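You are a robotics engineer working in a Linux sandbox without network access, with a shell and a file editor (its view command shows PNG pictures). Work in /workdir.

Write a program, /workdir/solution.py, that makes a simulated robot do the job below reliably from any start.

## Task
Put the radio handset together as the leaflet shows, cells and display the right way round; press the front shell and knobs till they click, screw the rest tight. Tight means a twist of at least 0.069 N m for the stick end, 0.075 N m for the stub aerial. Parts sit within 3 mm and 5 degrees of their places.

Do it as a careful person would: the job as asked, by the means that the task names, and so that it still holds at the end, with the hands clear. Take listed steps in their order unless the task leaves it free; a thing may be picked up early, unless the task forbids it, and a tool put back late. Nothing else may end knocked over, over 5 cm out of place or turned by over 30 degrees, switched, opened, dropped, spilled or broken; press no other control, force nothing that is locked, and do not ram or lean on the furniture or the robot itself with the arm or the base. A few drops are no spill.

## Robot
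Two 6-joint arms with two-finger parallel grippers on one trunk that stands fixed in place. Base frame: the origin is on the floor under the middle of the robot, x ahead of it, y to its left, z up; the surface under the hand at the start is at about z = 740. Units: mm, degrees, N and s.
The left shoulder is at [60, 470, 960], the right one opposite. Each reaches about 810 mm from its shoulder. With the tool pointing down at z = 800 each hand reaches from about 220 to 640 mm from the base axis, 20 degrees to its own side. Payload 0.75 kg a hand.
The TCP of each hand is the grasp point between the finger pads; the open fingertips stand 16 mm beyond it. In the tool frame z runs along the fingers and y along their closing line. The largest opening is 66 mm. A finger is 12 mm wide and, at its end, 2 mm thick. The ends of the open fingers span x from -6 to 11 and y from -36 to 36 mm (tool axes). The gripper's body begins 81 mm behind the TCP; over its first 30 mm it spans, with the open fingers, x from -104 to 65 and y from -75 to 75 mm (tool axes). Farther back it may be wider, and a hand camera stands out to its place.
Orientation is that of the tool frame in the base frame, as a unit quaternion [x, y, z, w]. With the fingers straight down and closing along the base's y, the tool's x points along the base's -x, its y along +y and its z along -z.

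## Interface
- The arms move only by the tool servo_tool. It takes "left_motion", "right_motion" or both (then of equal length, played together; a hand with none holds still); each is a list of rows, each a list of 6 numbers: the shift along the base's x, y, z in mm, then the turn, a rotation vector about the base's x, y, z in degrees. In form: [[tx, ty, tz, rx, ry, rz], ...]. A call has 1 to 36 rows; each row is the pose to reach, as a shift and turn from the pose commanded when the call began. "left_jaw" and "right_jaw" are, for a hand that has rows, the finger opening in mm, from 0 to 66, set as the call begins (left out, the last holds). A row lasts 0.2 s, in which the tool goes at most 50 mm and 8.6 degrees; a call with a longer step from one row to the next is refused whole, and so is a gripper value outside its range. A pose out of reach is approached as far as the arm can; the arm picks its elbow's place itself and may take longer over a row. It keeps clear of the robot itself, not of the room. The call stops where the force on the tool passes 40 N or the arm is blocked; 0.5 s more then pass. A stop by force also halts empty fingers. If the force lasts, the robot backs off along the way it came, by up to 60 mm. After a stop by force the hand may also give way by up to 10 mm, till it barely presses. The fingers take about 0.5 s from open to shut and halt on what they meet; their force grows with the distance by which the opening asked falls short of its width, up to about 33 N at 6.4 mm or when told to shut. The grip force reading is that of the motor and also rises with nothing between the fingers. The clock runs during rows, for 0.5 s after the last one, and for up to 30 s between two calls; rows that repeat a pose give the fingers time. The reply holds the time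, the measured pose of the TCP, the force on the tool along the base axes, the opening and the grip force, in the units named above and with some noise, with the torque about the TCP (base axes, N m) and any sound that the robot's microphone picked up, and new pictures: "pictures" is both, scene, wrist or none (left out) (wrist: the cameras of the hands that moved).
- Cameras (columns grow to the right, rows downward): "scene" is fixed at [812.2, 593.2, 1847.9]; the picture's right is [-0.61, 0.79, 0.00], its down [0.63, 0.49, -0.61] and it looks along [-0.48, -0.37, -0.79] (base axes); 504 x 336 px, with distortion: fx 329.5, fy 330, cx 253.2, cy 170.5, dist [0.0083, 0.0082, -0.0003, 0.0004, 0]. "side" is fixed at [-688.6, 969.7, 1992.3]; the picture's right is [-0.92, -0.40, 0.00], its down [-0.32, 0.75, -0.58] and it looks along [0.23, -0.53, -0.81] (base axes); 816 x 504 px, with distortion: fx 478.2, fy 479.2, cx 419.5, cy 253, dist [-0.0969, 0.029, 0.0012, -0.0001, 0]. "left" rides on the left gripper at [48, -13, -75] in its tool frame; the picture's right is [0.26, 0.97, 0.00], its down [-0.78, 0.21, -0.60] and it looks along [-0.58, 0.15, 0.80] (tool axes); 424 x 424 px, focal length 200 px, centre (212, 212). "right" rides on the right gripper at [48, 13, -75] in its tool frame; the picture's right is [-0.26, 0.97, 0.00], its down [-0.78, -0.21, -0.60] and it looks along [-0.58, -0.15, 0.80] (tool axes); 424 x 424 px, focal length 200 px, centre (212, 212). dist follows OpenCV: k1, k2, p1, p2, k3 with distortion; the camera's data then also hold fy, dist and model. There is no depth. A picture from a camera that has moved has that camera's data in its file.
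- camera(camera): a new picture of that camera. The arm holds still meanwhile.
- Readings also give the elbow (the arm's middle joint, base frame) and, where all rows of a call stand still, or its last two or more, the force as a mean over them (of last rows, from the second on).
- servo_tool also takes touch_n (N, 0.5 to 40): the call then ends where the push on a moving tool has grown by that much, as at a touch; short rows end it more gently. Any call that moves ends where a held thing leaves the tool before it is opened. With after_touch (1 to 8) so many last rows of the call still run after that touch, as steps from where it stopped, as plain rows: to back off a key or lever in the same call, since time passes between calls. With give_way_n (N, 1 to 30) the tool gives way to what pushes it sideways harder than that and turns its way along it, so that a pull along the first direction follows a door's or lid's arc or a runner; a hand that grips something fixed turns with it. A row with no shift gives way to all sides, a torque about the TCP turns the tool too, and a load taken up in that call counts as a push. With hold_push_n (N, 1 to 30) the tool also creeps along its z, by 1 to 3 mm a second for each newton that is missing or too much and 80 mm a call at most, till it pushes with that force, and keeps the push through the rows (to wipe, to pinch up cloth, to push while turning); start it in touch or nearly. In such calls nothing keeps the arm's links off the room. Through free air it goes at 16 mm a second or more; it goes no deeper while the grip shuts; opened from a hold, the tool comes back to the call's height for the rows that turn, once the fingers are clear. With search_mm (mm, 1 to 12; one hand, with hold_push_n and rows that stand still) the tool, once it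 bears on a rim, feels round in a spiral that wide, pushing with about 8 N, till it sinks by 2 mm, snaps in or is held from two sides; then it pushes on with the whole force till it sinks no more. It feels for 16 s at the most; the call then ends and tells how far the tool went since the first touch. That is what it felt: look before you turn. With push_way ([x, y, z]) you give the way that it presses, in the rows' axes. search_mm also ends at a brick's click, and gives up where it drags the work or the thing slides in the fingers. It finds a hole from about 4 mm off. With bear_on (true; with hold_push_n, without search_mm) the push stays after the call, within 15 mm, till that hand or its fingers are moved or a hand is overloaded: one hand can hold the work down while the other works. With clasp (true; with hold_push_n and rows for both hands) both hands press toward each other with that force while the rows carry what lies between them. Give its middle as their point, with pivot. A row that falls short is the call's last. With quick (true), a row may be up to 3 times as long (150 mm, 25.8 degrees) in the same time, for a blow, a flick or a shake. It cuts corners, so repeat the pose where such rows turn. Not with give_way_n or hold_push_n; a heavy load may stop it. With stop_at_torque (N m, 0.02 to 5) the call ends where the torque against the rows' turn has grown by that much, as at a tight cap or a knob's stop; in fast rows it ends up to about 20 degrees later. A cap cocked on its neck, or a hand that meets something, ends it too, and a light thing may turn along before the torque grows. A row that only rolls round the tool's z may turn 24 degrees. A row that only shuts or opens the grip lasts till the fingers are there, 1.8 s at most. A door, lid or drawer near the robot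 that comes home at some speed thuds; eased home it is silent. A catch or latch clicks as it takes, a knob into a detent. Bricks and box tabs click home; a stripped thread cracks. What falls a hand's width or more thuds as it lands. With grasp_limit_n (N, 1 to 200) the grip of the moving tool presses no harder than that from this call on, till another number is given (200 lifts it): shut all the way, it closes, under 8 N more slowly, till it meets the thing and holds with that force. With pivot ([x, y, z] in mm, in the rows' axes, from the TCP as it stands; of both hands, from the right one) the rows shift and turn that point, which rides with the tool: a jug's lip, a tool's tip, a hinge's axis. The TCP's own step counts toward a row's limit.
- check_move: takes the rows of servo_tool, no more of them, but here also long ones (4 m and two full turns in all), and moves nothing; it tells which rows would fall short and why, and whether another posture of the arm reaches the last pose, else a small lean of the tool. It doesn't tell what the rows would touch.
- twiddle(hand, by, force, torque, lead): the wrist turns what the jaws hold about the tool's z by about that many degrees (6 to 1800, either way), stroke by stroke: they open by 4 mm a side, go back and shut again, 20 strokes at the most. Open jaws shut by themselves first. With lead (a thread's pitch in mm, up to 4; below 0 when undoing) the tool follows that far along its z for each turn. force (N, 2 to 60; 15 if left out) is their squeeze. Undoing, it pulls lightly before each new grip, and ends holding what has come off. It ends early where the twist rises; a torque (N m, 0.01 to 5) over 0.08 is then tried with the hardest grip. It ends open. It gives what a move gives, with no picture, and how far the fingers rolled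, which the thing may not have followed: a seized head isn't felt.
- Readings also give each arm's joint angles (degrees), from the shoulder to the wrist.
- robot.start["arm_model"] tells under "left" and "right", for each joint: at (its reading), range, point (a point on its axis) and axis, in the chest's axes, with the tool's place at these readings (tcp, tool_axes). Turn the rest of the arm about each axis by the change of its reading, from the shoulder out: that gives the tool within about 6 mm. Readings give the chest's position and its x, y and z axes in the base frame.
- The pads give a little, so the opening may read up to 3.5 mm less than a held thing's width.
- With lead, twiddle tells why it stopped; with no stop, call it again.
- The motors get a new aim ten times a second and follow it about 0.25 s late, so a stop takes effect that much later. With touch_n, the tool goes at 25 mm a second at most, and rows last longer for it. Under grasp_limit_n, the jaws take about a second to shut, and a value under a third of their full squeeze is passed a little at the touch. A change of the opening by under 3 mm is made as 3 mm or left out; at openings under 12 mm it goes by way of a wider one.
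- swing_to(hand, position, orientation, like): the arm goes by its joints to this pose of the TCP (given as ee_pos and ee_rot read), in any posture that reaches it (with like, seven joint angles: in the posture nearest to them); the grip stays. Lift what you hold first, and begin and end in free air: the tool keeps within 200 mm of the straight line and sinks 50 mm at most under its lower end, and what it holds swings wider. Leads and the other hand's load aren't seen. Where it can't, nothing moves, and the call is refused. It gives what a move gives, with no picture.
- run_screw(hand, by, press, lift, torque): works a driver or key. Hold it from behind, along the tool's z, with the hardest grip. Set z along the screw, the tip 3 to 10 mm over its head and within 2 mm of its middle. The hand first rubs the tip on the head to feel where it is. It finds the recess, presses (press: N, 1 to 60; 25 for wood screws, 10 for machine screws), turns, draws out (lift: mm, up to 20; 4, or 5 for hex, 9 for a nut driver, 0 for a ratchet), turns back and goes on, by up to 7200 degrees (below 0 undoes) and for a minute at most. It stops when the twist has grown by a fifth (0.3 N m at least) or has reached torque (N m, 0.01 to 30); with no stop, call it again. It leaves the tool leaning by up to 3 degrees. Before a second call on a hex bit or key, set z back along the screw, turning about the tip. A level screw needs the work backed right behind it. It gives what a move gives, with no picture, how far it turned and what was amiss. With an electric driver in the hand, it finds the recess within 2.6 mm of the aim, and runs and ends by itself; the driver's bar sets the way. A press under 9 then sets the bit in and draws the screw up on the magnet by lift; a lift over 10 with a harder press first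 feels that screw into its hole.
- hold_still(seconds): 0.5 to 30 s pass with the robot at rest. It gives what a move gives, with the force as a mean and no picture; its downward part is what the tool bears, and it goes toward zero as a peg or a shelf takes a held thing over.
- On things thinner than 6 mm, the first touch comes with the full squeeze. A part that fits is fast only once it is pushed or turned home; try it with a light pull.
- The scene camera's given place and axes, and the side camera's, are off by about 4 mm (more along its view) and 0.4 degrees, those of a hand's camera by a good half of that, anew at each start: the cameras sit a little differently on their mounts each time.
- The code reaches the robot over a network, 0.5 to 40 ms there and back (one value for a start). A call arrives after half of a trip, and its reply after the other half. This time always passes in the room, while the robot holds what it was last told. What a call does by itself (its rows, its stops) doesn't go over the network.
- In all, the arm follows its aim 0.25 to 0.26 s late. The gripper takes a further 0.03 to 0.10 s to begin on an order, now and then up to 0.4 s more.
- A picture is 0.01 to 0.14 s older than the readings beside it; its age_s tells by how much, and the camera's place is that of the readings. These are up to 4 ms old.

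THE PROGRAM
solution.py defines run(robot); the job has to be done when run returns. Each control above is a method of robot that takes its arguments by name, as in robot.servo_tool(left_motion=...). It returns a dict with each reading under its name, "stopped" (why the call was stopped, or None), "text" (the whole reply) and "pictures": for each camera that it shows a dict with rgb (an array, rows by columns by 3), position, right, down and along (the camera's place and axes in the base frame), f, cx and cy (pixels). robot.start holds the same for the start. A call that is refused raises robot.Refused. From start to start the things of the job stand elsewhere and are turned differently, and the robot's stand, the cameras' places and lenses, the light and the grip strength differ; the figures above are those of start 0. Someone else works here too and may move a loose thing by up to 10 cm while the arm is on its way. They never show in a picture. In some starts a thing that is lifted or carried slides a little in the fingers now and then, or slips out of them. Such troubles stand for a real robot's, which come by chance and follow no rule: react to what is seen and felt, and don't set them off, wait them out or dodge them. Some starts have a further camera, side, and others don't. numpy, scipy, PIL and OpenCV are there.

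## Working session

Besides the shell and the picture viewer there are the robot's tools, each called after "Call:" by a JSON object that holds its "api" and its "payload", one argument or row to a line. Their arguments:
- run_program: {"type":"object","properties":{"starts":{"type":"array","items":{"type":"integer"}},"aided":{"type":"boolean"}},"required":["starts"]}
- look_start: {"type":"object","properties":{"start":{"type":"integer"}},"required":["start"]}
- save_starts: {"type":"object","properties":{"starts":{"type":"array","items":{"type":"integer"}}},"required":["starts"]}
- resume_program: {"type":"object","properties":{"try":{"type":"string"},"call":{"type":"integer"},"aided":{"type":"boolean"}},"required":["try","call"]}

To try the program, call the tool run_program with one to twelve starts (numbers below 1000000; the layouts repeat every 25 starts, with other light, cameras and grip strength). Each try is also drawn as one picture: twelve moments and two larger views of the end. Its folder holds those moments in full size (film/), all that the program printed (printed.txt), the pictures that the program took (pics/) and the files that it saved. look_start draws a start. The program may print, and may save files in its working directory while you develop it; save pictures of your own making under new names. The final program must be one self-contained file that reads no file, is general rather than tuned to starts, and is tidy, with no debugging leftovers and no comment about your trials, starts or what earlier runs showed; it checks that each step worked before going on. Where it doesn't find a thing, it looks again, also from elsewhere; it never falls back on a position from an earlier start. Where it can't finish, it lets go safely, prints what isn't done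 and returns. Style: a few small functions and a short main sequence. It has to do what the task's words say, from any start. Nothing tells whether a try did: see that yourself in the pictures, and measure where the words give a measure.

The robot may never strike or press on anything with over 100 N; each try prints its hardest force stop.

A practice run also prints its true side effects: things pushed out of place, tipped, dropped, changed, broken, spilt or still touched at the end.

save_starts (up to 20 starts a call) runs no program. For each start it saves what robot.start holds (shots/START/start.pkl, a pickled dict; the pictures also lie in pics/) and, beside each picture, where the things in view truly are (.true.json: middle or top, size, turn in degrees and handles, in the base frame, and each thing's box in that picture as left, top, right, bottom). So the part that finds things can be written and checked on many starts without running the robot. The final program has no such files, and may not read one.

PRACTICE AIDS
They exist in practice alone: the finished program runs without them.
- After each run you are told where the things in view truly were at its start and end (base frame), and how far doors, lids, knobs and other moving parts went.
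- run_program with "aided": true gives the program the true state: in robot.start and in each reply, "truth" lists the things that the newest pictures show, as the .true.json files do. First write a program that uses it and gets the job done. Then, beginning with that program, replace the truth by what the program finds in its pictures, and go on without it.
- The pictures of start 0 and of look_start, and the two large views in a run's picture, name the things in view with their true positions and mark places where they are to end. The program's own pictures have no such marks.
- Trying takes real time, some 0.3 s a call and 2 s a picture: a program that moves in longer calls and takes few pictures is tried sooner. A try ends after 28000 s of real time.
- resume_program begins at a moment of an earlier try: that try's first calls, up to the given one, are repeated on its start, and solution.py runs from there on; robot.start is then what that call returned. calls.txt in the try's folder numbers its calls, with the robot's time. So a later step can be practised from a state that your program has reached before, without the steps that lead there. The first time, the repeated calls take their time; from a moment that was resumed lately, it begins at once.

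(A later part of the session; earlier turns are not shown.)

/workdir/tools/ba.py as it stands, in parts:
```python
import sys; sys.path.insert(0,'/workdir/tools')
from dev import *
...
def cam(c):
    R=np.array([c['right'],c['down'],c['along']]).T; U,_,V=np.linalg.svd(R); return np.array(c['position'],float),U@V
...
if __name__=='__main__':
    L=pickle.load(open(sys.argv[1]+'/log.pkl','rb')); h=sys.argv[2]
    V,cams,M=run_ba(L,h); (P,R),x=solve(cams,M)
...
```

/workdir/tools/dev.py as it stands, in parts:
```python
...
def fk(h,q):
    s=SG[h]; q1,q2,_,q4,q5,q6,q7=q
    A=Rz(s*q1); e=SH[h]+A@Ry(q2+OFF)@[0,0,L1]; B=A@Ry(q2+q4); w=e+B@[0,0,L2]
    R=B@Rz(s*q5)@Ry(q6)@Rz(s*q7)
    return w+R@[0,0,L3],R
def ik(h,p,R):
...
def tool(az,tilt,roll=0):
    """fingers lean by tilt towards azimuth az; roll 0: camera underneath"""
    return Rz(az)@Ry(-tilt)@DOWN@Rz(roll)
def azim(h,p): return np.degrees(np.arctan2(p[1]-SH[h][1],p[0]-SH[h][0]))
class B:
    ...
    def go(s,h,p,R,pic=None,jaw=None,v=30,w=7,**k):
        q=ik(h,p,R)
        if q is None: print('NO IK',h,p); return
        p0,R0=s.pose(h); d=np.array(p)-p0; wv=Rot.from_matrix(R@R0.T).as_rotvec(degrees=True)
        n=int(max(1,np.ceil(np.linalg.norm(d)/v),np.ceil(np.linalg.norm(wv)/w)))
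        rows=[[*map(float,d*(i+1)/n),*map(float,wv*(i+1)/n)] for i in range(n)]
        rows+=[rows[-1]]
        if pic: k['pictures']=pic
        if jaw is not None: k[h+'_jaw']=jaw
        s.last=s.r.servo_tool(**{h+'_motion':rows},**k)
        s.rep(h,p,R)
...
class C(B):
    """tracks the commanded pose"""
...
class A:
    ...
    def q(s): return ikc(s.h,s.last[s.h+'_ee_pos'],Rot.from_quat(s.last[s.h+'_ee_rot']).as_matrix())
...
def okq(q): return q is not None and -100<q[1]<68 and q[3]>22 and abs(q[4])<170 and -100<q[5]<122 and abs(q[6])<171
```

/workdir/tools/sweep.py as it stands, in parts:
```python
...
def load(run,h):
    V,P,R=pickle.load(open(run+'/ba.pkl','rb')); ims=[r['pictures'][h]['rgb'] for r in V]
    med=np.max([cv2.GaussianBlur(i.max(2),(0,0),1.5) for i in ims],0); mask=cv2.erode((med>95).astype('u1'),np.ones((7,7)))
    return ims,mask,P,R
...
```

```bash
cd /workdir; cat > tools/show.py <<'E'
import sys,pickle,cv2,numpy as np
# show.py run tag cols scale [crop]
L=pickle.load(open(sys.argv[1]+'/log.pkl','rb')); L=L[0] if isinstance(L,tuple) else L
tags=sys.argv[2].split(','); cols=int(sys.argv[3]); s=float(sys.argv[4]); ims=[]
for i,r in enumerate(L):
    if any(t in r['tag'] for t in tags) and r.get('pictures'):
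        im=r['pictures'][r['hand']]['rgb'][...,::-1]
        if len(sys.argv)>5: x0,y0,x1,y1=map(int,sys.argv[5:9]); im=im[y0:y1,x0:x1]
        im=cv2.resize(im,None,fx=s,fy=s,interpolation=cv2.INTER_CUBIC if s>1 else cv2.INTER_AREA); cv2.putText(im,str(i),(2,12),0,.45,(0,255,255),1); ims.append(im)
while len(ims)%cols: ims.append(ims[0]*0)
cv2.imwrite('v/a.png',np.vstack([np.hstack(ims[i:i+cols]) for i in range(0,len(ims),cols)]))
E
python3 tools/show.py runs/008_start23 survey 5 0.85; cp v/a.png v/b.png; python3 tools/show.py runs/008_start23 gripper 7 0.62
```

```text
(no output)
```

View /workdir/v/b.png

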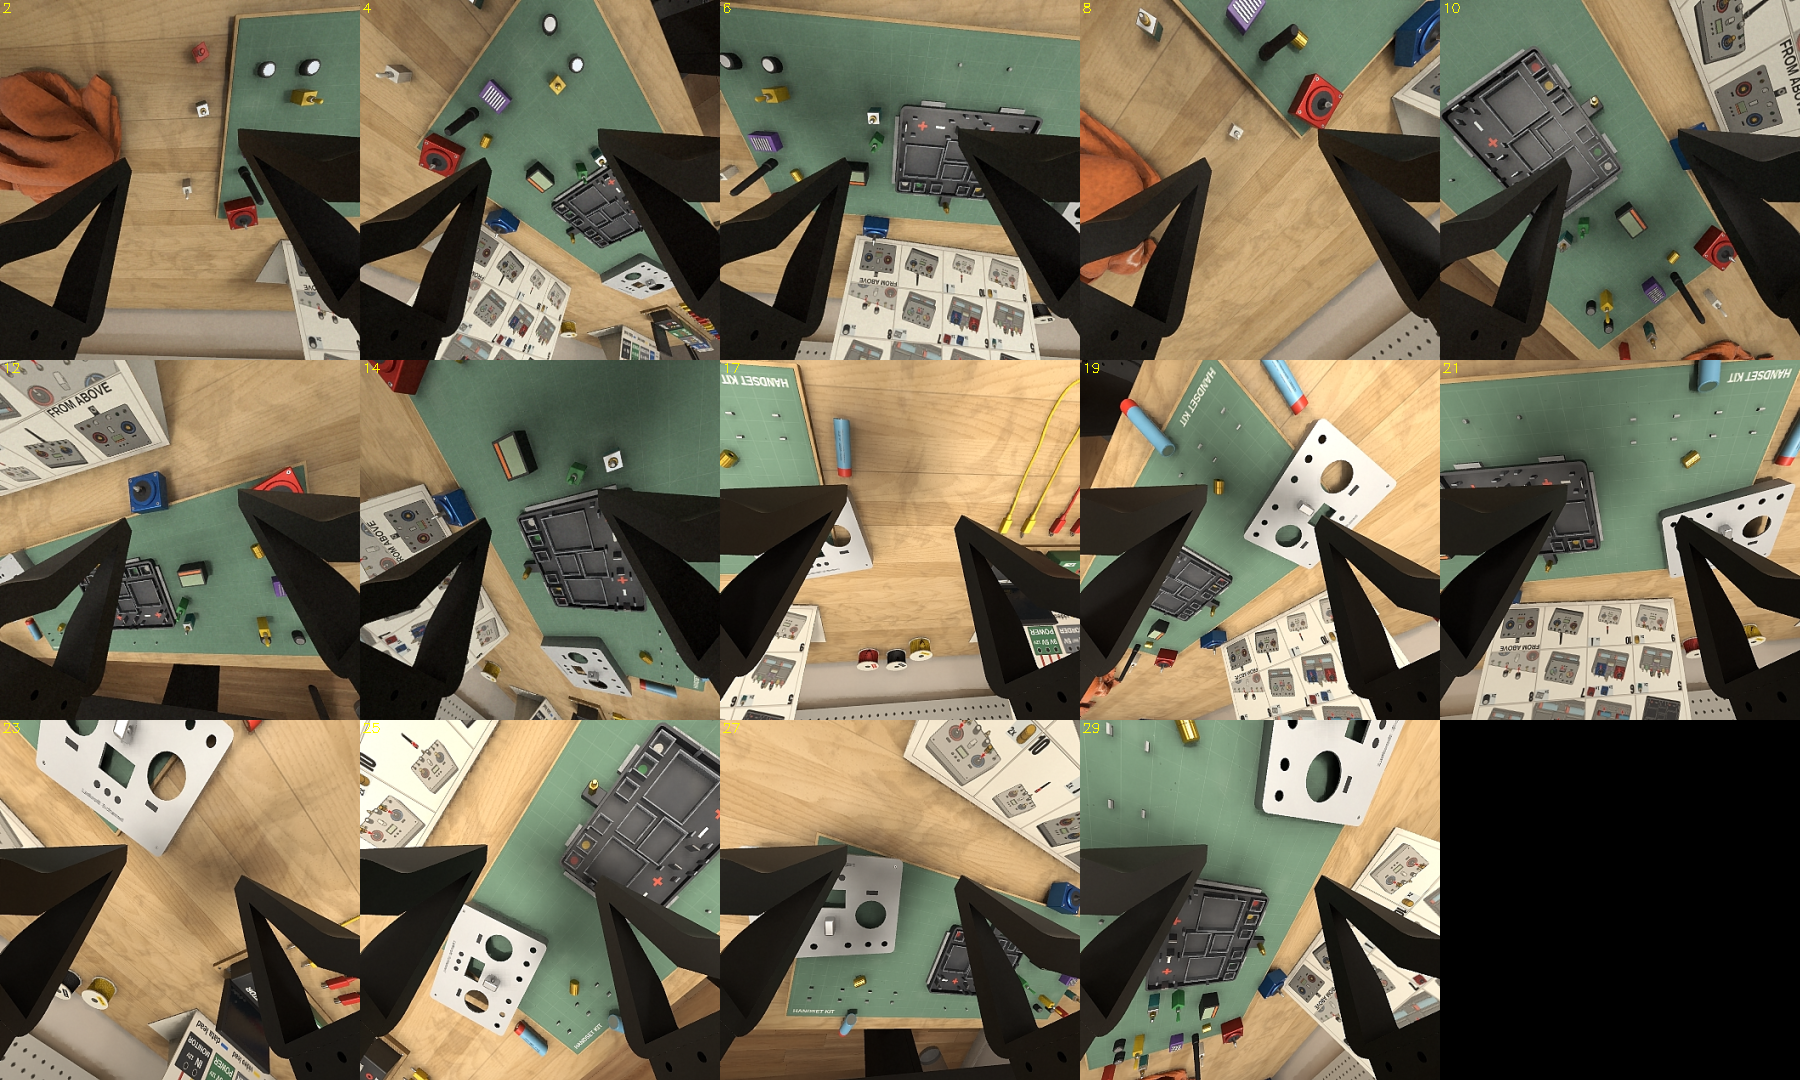

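View /workdir/v/a.png

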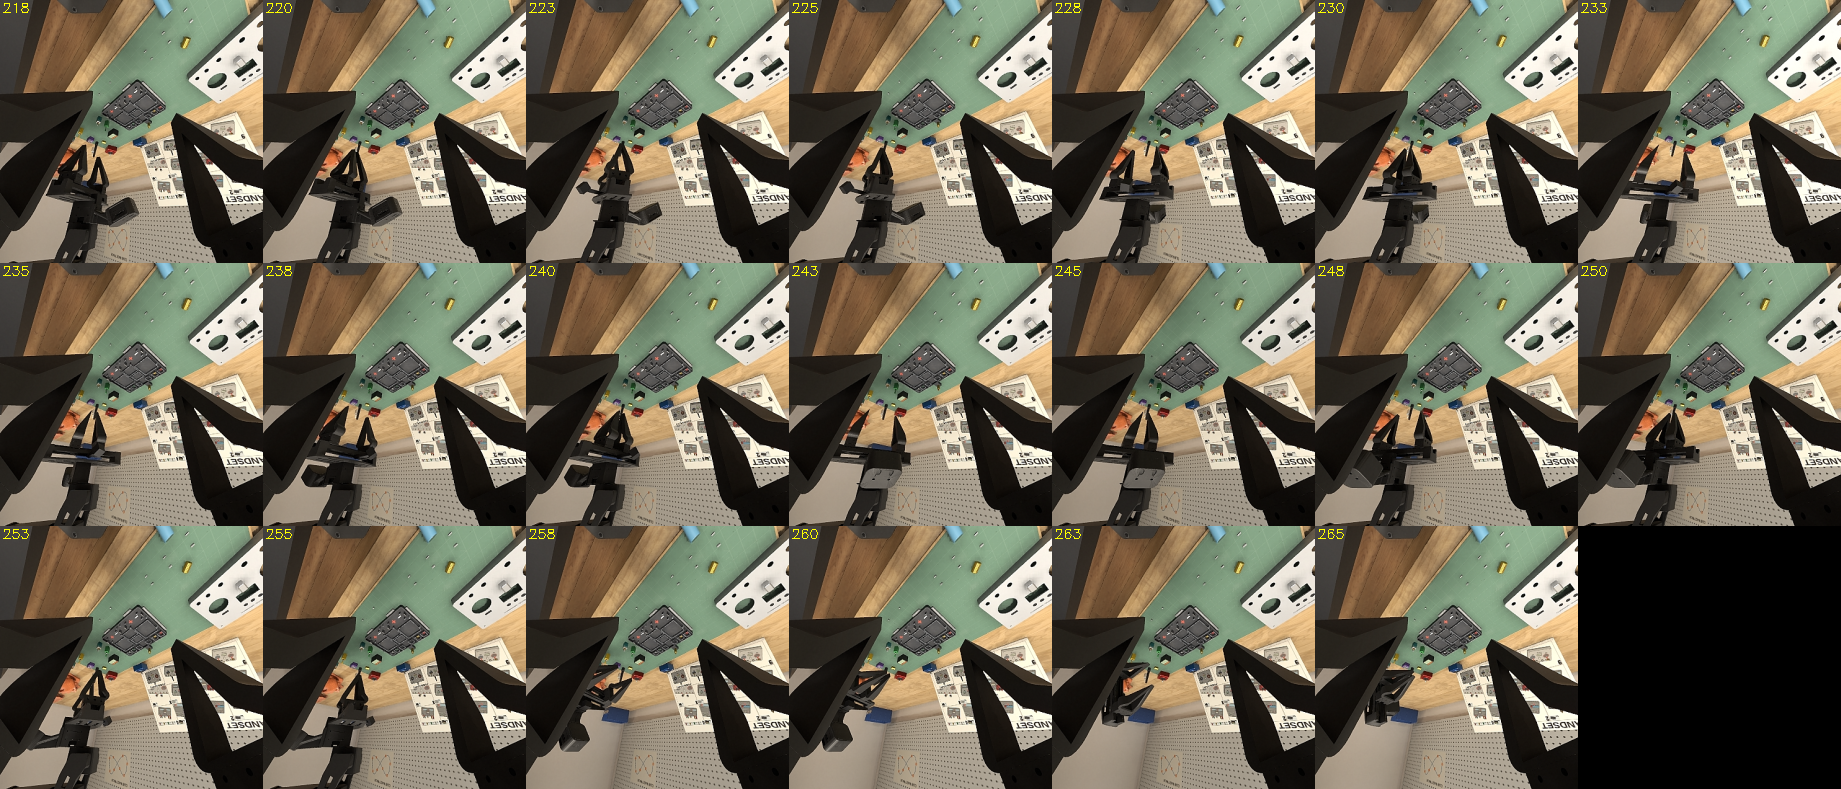

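```bash
cd /workdir; python3 - <<'E'
import sys; sys.path.insert(0,'/workdir/tools')
from ba import *
L,T=pickle.load(open('runs/008_start23/log.pkl','rb'))
out=[]
# re-project onto the tool's own xz / yz plane, 0.5 mm per px
for i,pl in [(223,'x'),(253,'x'),(230,'y'),(233,'y')]:
    r=L[i]; p,R=fk('right',r['right_joint angles']); c=cam(r['pictures']['left'])
    Z,X=np.meshgrid(np.arange(-220,40,.45),np.arange(-140,100,.45) if pl=='x' else np.arange(-100,100,.45),indexing='ij')
    W=p+np.dstack([X,0*X,Z] if pl=='x' else [0*X,X,Z])@R.T; d=(W-c[0])@c[1]
    im=cv2.remap(r['pictures']['left']['rgb'],(F*d[...,0]/d[...,2]+CX).astype('f4'),(F*d[...,1]/d[...,2]+CX).astype('f4'),cv2.INTER_CUBIC)
    im=((im/255.)**.55*255).astype('u1')[...,::-1].copy()
    for z in range(-200,40,20): cv2.line(im,(0,int((z+220)/.45)),(8,int((z+220)/.45)),(0,0,255)); cv2.putText(im,str(z),(10,int((z+220)/.45)+4),0,.35,(0,0,255))
    for x in range(-120,100,20): u=int((x-X[0,0])/.45); cv2.line(im,(u,0),(u,8),(0,0,255)); cv2.putText(im,str(x),(u-10,20),0,.35,(0,0,255))
    print(R.T@(c[0]-p)); out.append(im)
cv2.imwrite('v/b.png',np.hstack(out))
import collections
o=[]
for i,r in enumerate(L):
    if r['pictures'] and r['tag'] not in('survey','gripper') and 'shell' not in r['tag']:
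        h=r['hand']; c=cam(r['pictures'][h]); C=np.array([t['centre'] for t in T if t['name']==r['tag']]); d=(C-c[0])@c[1]; k=np.argmin(np.linalg.norm(d,axis=1)+1e3*(abs(d[:,0]/d[:,2])>.3)); u=F*d[k,:2]/d[k,2]+CX
        w=150 if 'gimbal' in r['tag'] or 'cell' in r['tag'] or 'aerial' in r['tag'] else 110
        im=cv2.resize(cv2.getRectSubPix(r['pictures'][h]['rgb'],(w,w),tuple(u)),(190,190),interpolation=cv2.INTER_CUBIC)[...,::-1].copy(); cv2.putText(im,str(i),(2,12),0,.45,(0,255,255),1); o.append(im)
while len(o)%10: o.append(o[0]*0)
cv2.imwrite('v/a.png',np.vstack([np.hstack(o[i:i+10]) for i in range(0,len(o),10)]))
E
```

```text
[  50.3   299.83 -130.12]
[ -53.56 -297.58 -131.1 ]
[ 247.49  175.22 -132.05]
[ 298.92  -50.97 -131.7 ]
```

View /workdir/v/b.png

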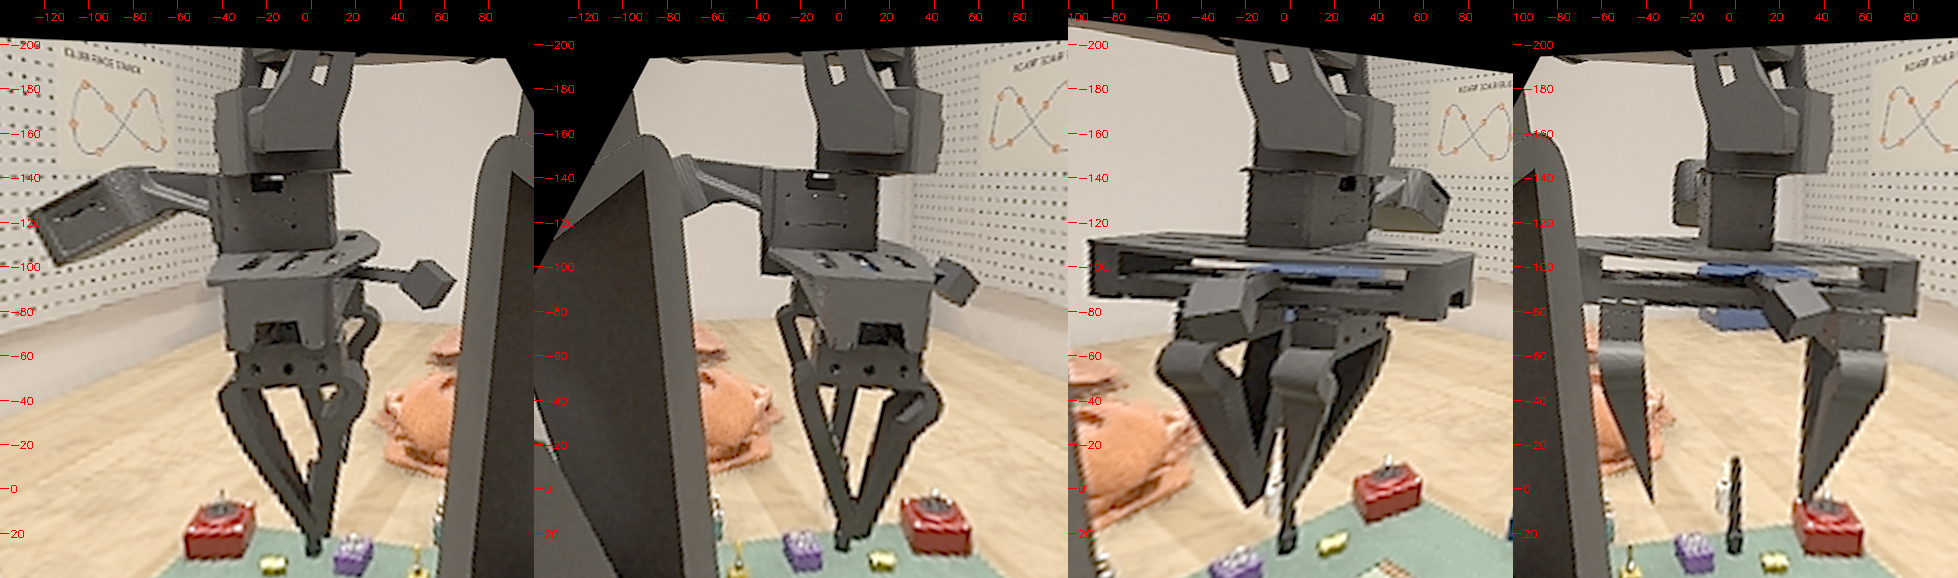

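View /workdir/v/a.png

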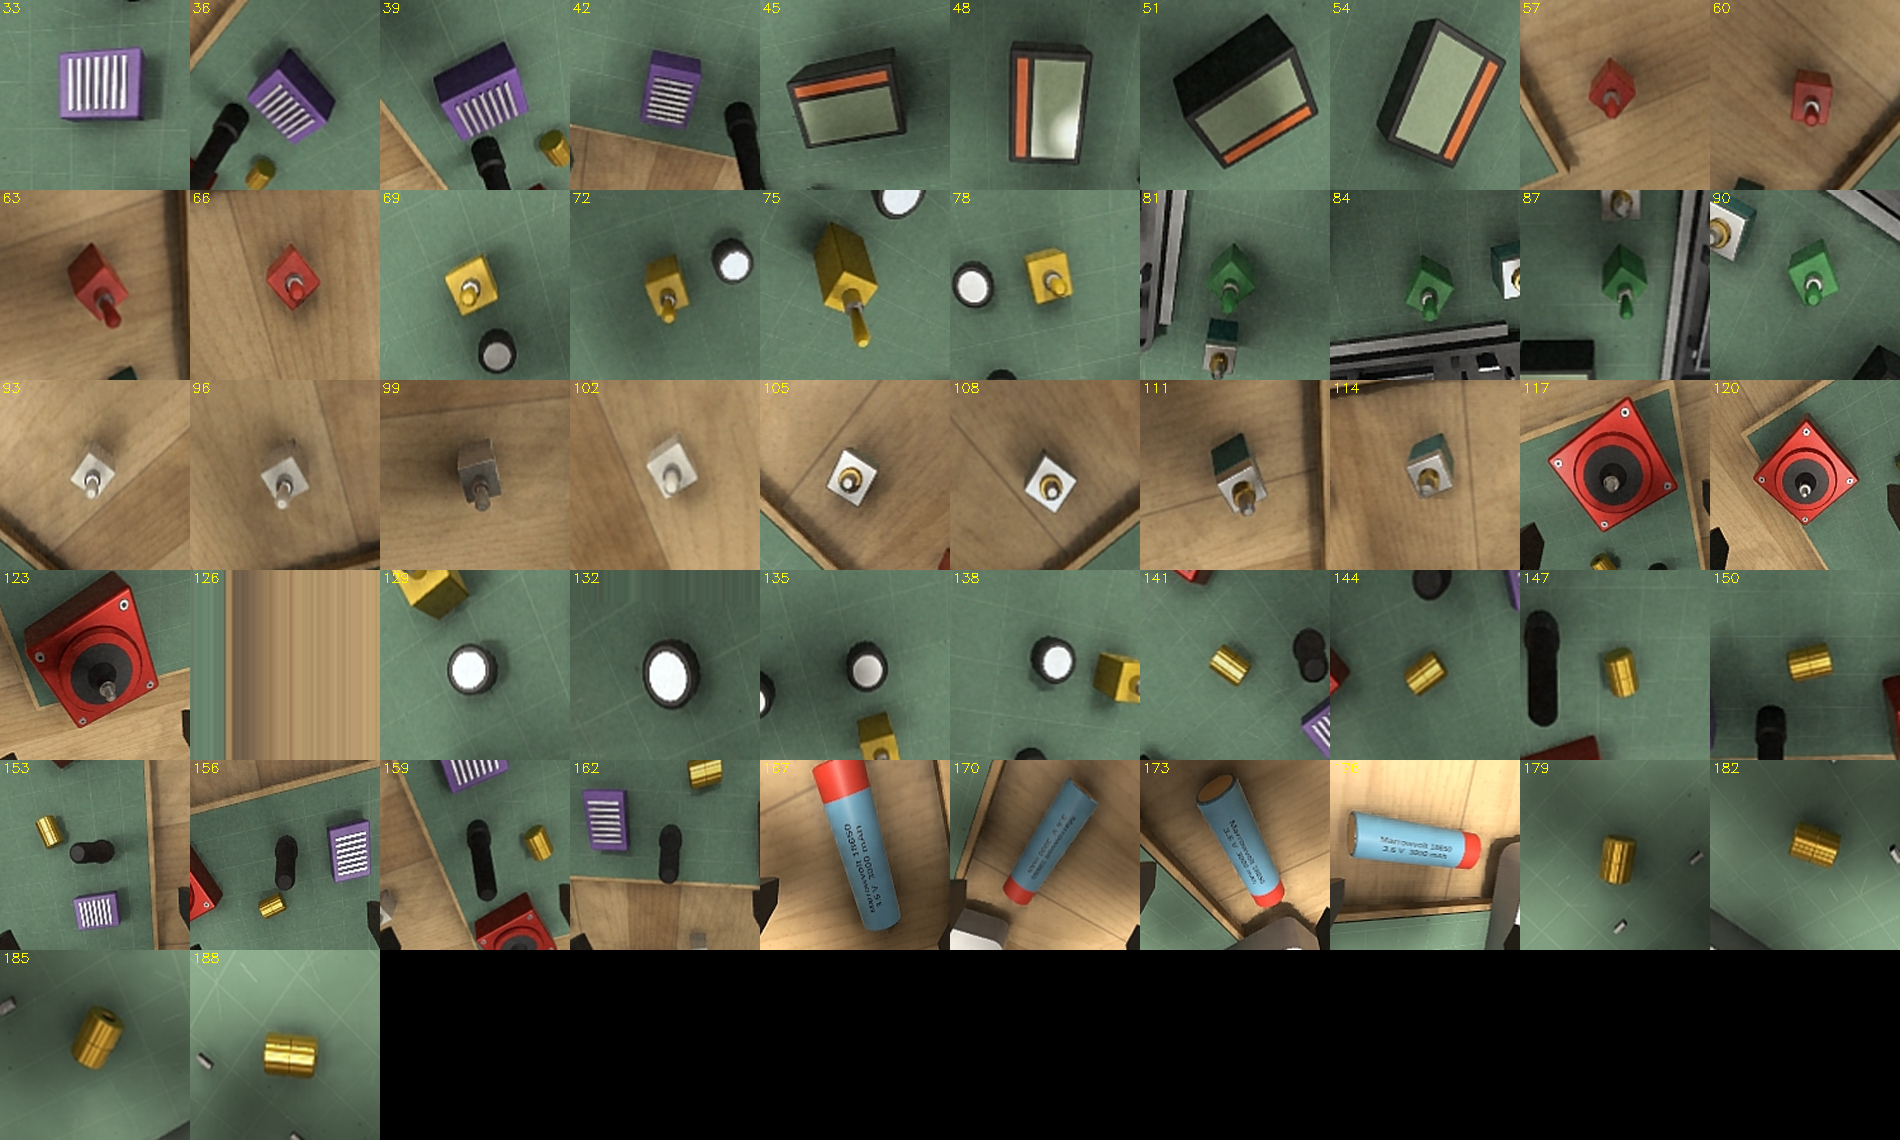

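```bash
cd /workdir; cat > tools/cover.py <<'E'
import sys; sys.path.insert(0,'/workdir/tools')
from ba import *
L,T=pickle.load(open('runs/008_start23/log.pkl','rb'))
ims=[r['pictures']['right']['rgb'] for r in L if r['pictures'] and r['hand']=='right']
mask=cv2.erode((np.percentile([i.max(2) for i in ims],80,axis=0)>80).astype('u1'),np.ones((21,21)),borderValue=0); mask[:8]=0;mask[:,:8]=0;mask[:,-8:]=0
M=Rot.from_euler('ZXZ',[-75.15,36.67,180],degrees=True).as_matrix(); mp=np.array([47.7,12.7,-75])
X,Y=np.meshgrid(np.arange(270,770,20),np.arange(-510,511,20),indexing='ij'); W=np.dstack([X,Y,X*0+755.])
def cov(v):
    x,y,z,daz,tilt,roll=v; p=np.array([x,y,z],float); R=tool(azim('right',p)+daz,tilt,roll); q=ik('right',p,R)
    if not okq(q) or q[3]<35 or abs(q[6])>160 or q[5]<20 or abs(q[4])>50: return None
    if max((p+R@b)[0] for b in[(-105,0,-105),(65,0,-80),(0,75,-81),(0,-75,-81),(0,0,16)])>660: return None
    c=p+R@mp; d=(W-c)@(R@M); u=(F*d[...,:2]/d[...,2:]+CX).astype('f4'); u[d[...,2]<10]=-9
    n=np.linalg.norm(d,axis=2); inc=(c[2]-755)/n
    return cv2.remap(mask,u[...,0].copy(),u[...,1].copy(),0)*np.clip((inc-.6)/.15,0,1)*np.clip((430-n)/130,0,1)
rng=np.random.default_rng(1); C=[]
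while len(C)<5000:
    v=(rng.integers(30,62)*10,rng.integers(-50,5)*10,rng.choice([920,940,960,980]),rng.choice([0,0,-60,60,90,-90]),rng.choice([0,10,20,30]),rng.integers(-16,17)*10); c=cov(v)
    if c is not None: C.append((v,c))
Cs=np.array([c+c[:,::-1] for v,c in C]); wgt=np.where((abs(Y)>330)&(X>700),.3,1)
sel=list(range(8))
for it in range(5):
    for k in range(8):
        o=sum(Cs[i] for j,i in enumerate(sel) if j!=k); sel[k]=int(np.argmin((np.exp(-(o+Cs)*1.0)*wgt).sum((1,2))))
for i in sel: v=C[i][0]; p=np.array(v[:3]); print(tuple(map(int,v)),ik('right',p,tool(azim('right',p)+v[3],v[4],v[5])).round())
print(np.round(sum(Cs[i] for i in sel)[::-2,26::2],1))
E
python3 tools/cover.py
```

```text
(500, -80, 940, -60, 30, 150) [  51.   42.    0.   53.  -29.   75. -136.]
(510, -70, 940, 60, 30, 160) [33. 47.  0. 45. 28. 78. 88.]
(550, -260, 940, -90, 30, 160) [ 34.  42.   0.  54. -29.  90. -98.]
(380, -400, 920, -60, 20, -150) [ 24.  -3.   0. 124. -23.  55. -66.]
(580, -130, 940, 0, 30, -150) [  33.   36.    0.   64.   -0.   50. -150.]
(600, -360, 920, -60, 30, 150) [  21.   35.    0.   71.  -31.   67. -130.]
(350, -340, 960, 90, 10, 100) [ 18.  -4.   0. 115.  11.  71.   0.]
(480, -370, 940, -60, 30, 140) [  26.   12.    0.  103.  -34.   60. -131.]
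[[1.2 1.1 1.4 1.4 0.6 0.9 1.7 1.7 1.7 1.6 1.  1.  0.9]
 [2.7 2.6 2.6 1.9 3.  3.7 3.3 2.6 1.8 1.8 1.6 1.  1. ]
 [3.6 3.8 3.3 3.1 2.6 4.2 3.9 3.2 2.9 2.7 2.6 1.  1. ]
 [3.6 4.3 4.7 3.5 3.  2.5 4.  2.7 2.4 3.2 3.  2.8 2. ]
 [3.8 4.8 4.6 3.8 2.3 1.7 3.4 3.2 3.6 3.8 3.6 3.3 2.9]
 [5.7 5.  5.5 5.3 3.6 3.  3.  4.5 4.  4.4 3.8 2.7 2.4]
 [4.2 5.6 5.5 5.4 4.1 3.5 3.9 3.2 2.9 3.7 3.9 2.7 2.5]
 [3.9 4.9 4.6 5.3 4.8 2.8 3.4 3.7 2.8 3.8 3.8 2.7 2.5]
 [3.4 4.4 3.3 3.5 3.4 3.  3.5 2.7 3.8 3.8 3.6 2.6 3. ]
 [2.7 3.8 4.1 2.8 2.8 3.3 3.2 3.6 3.7 3.7 3.6 3.3 2.8]
 [2.8 2.9 3.3 3.6 3.  3.4 2.6 3.4 3.3 3.2 2.2 3.  2.6]
 [2.7 2.1 2.4 2.3 2.7 2.6 3.  2.8 1.8 1.8 1.8 2.7 2.5]
 [1.8 1.4 1.3 1.6 1.8 1.9 1.5 1.6 1.6 1.6 1.6 2.5 2.2]]
```

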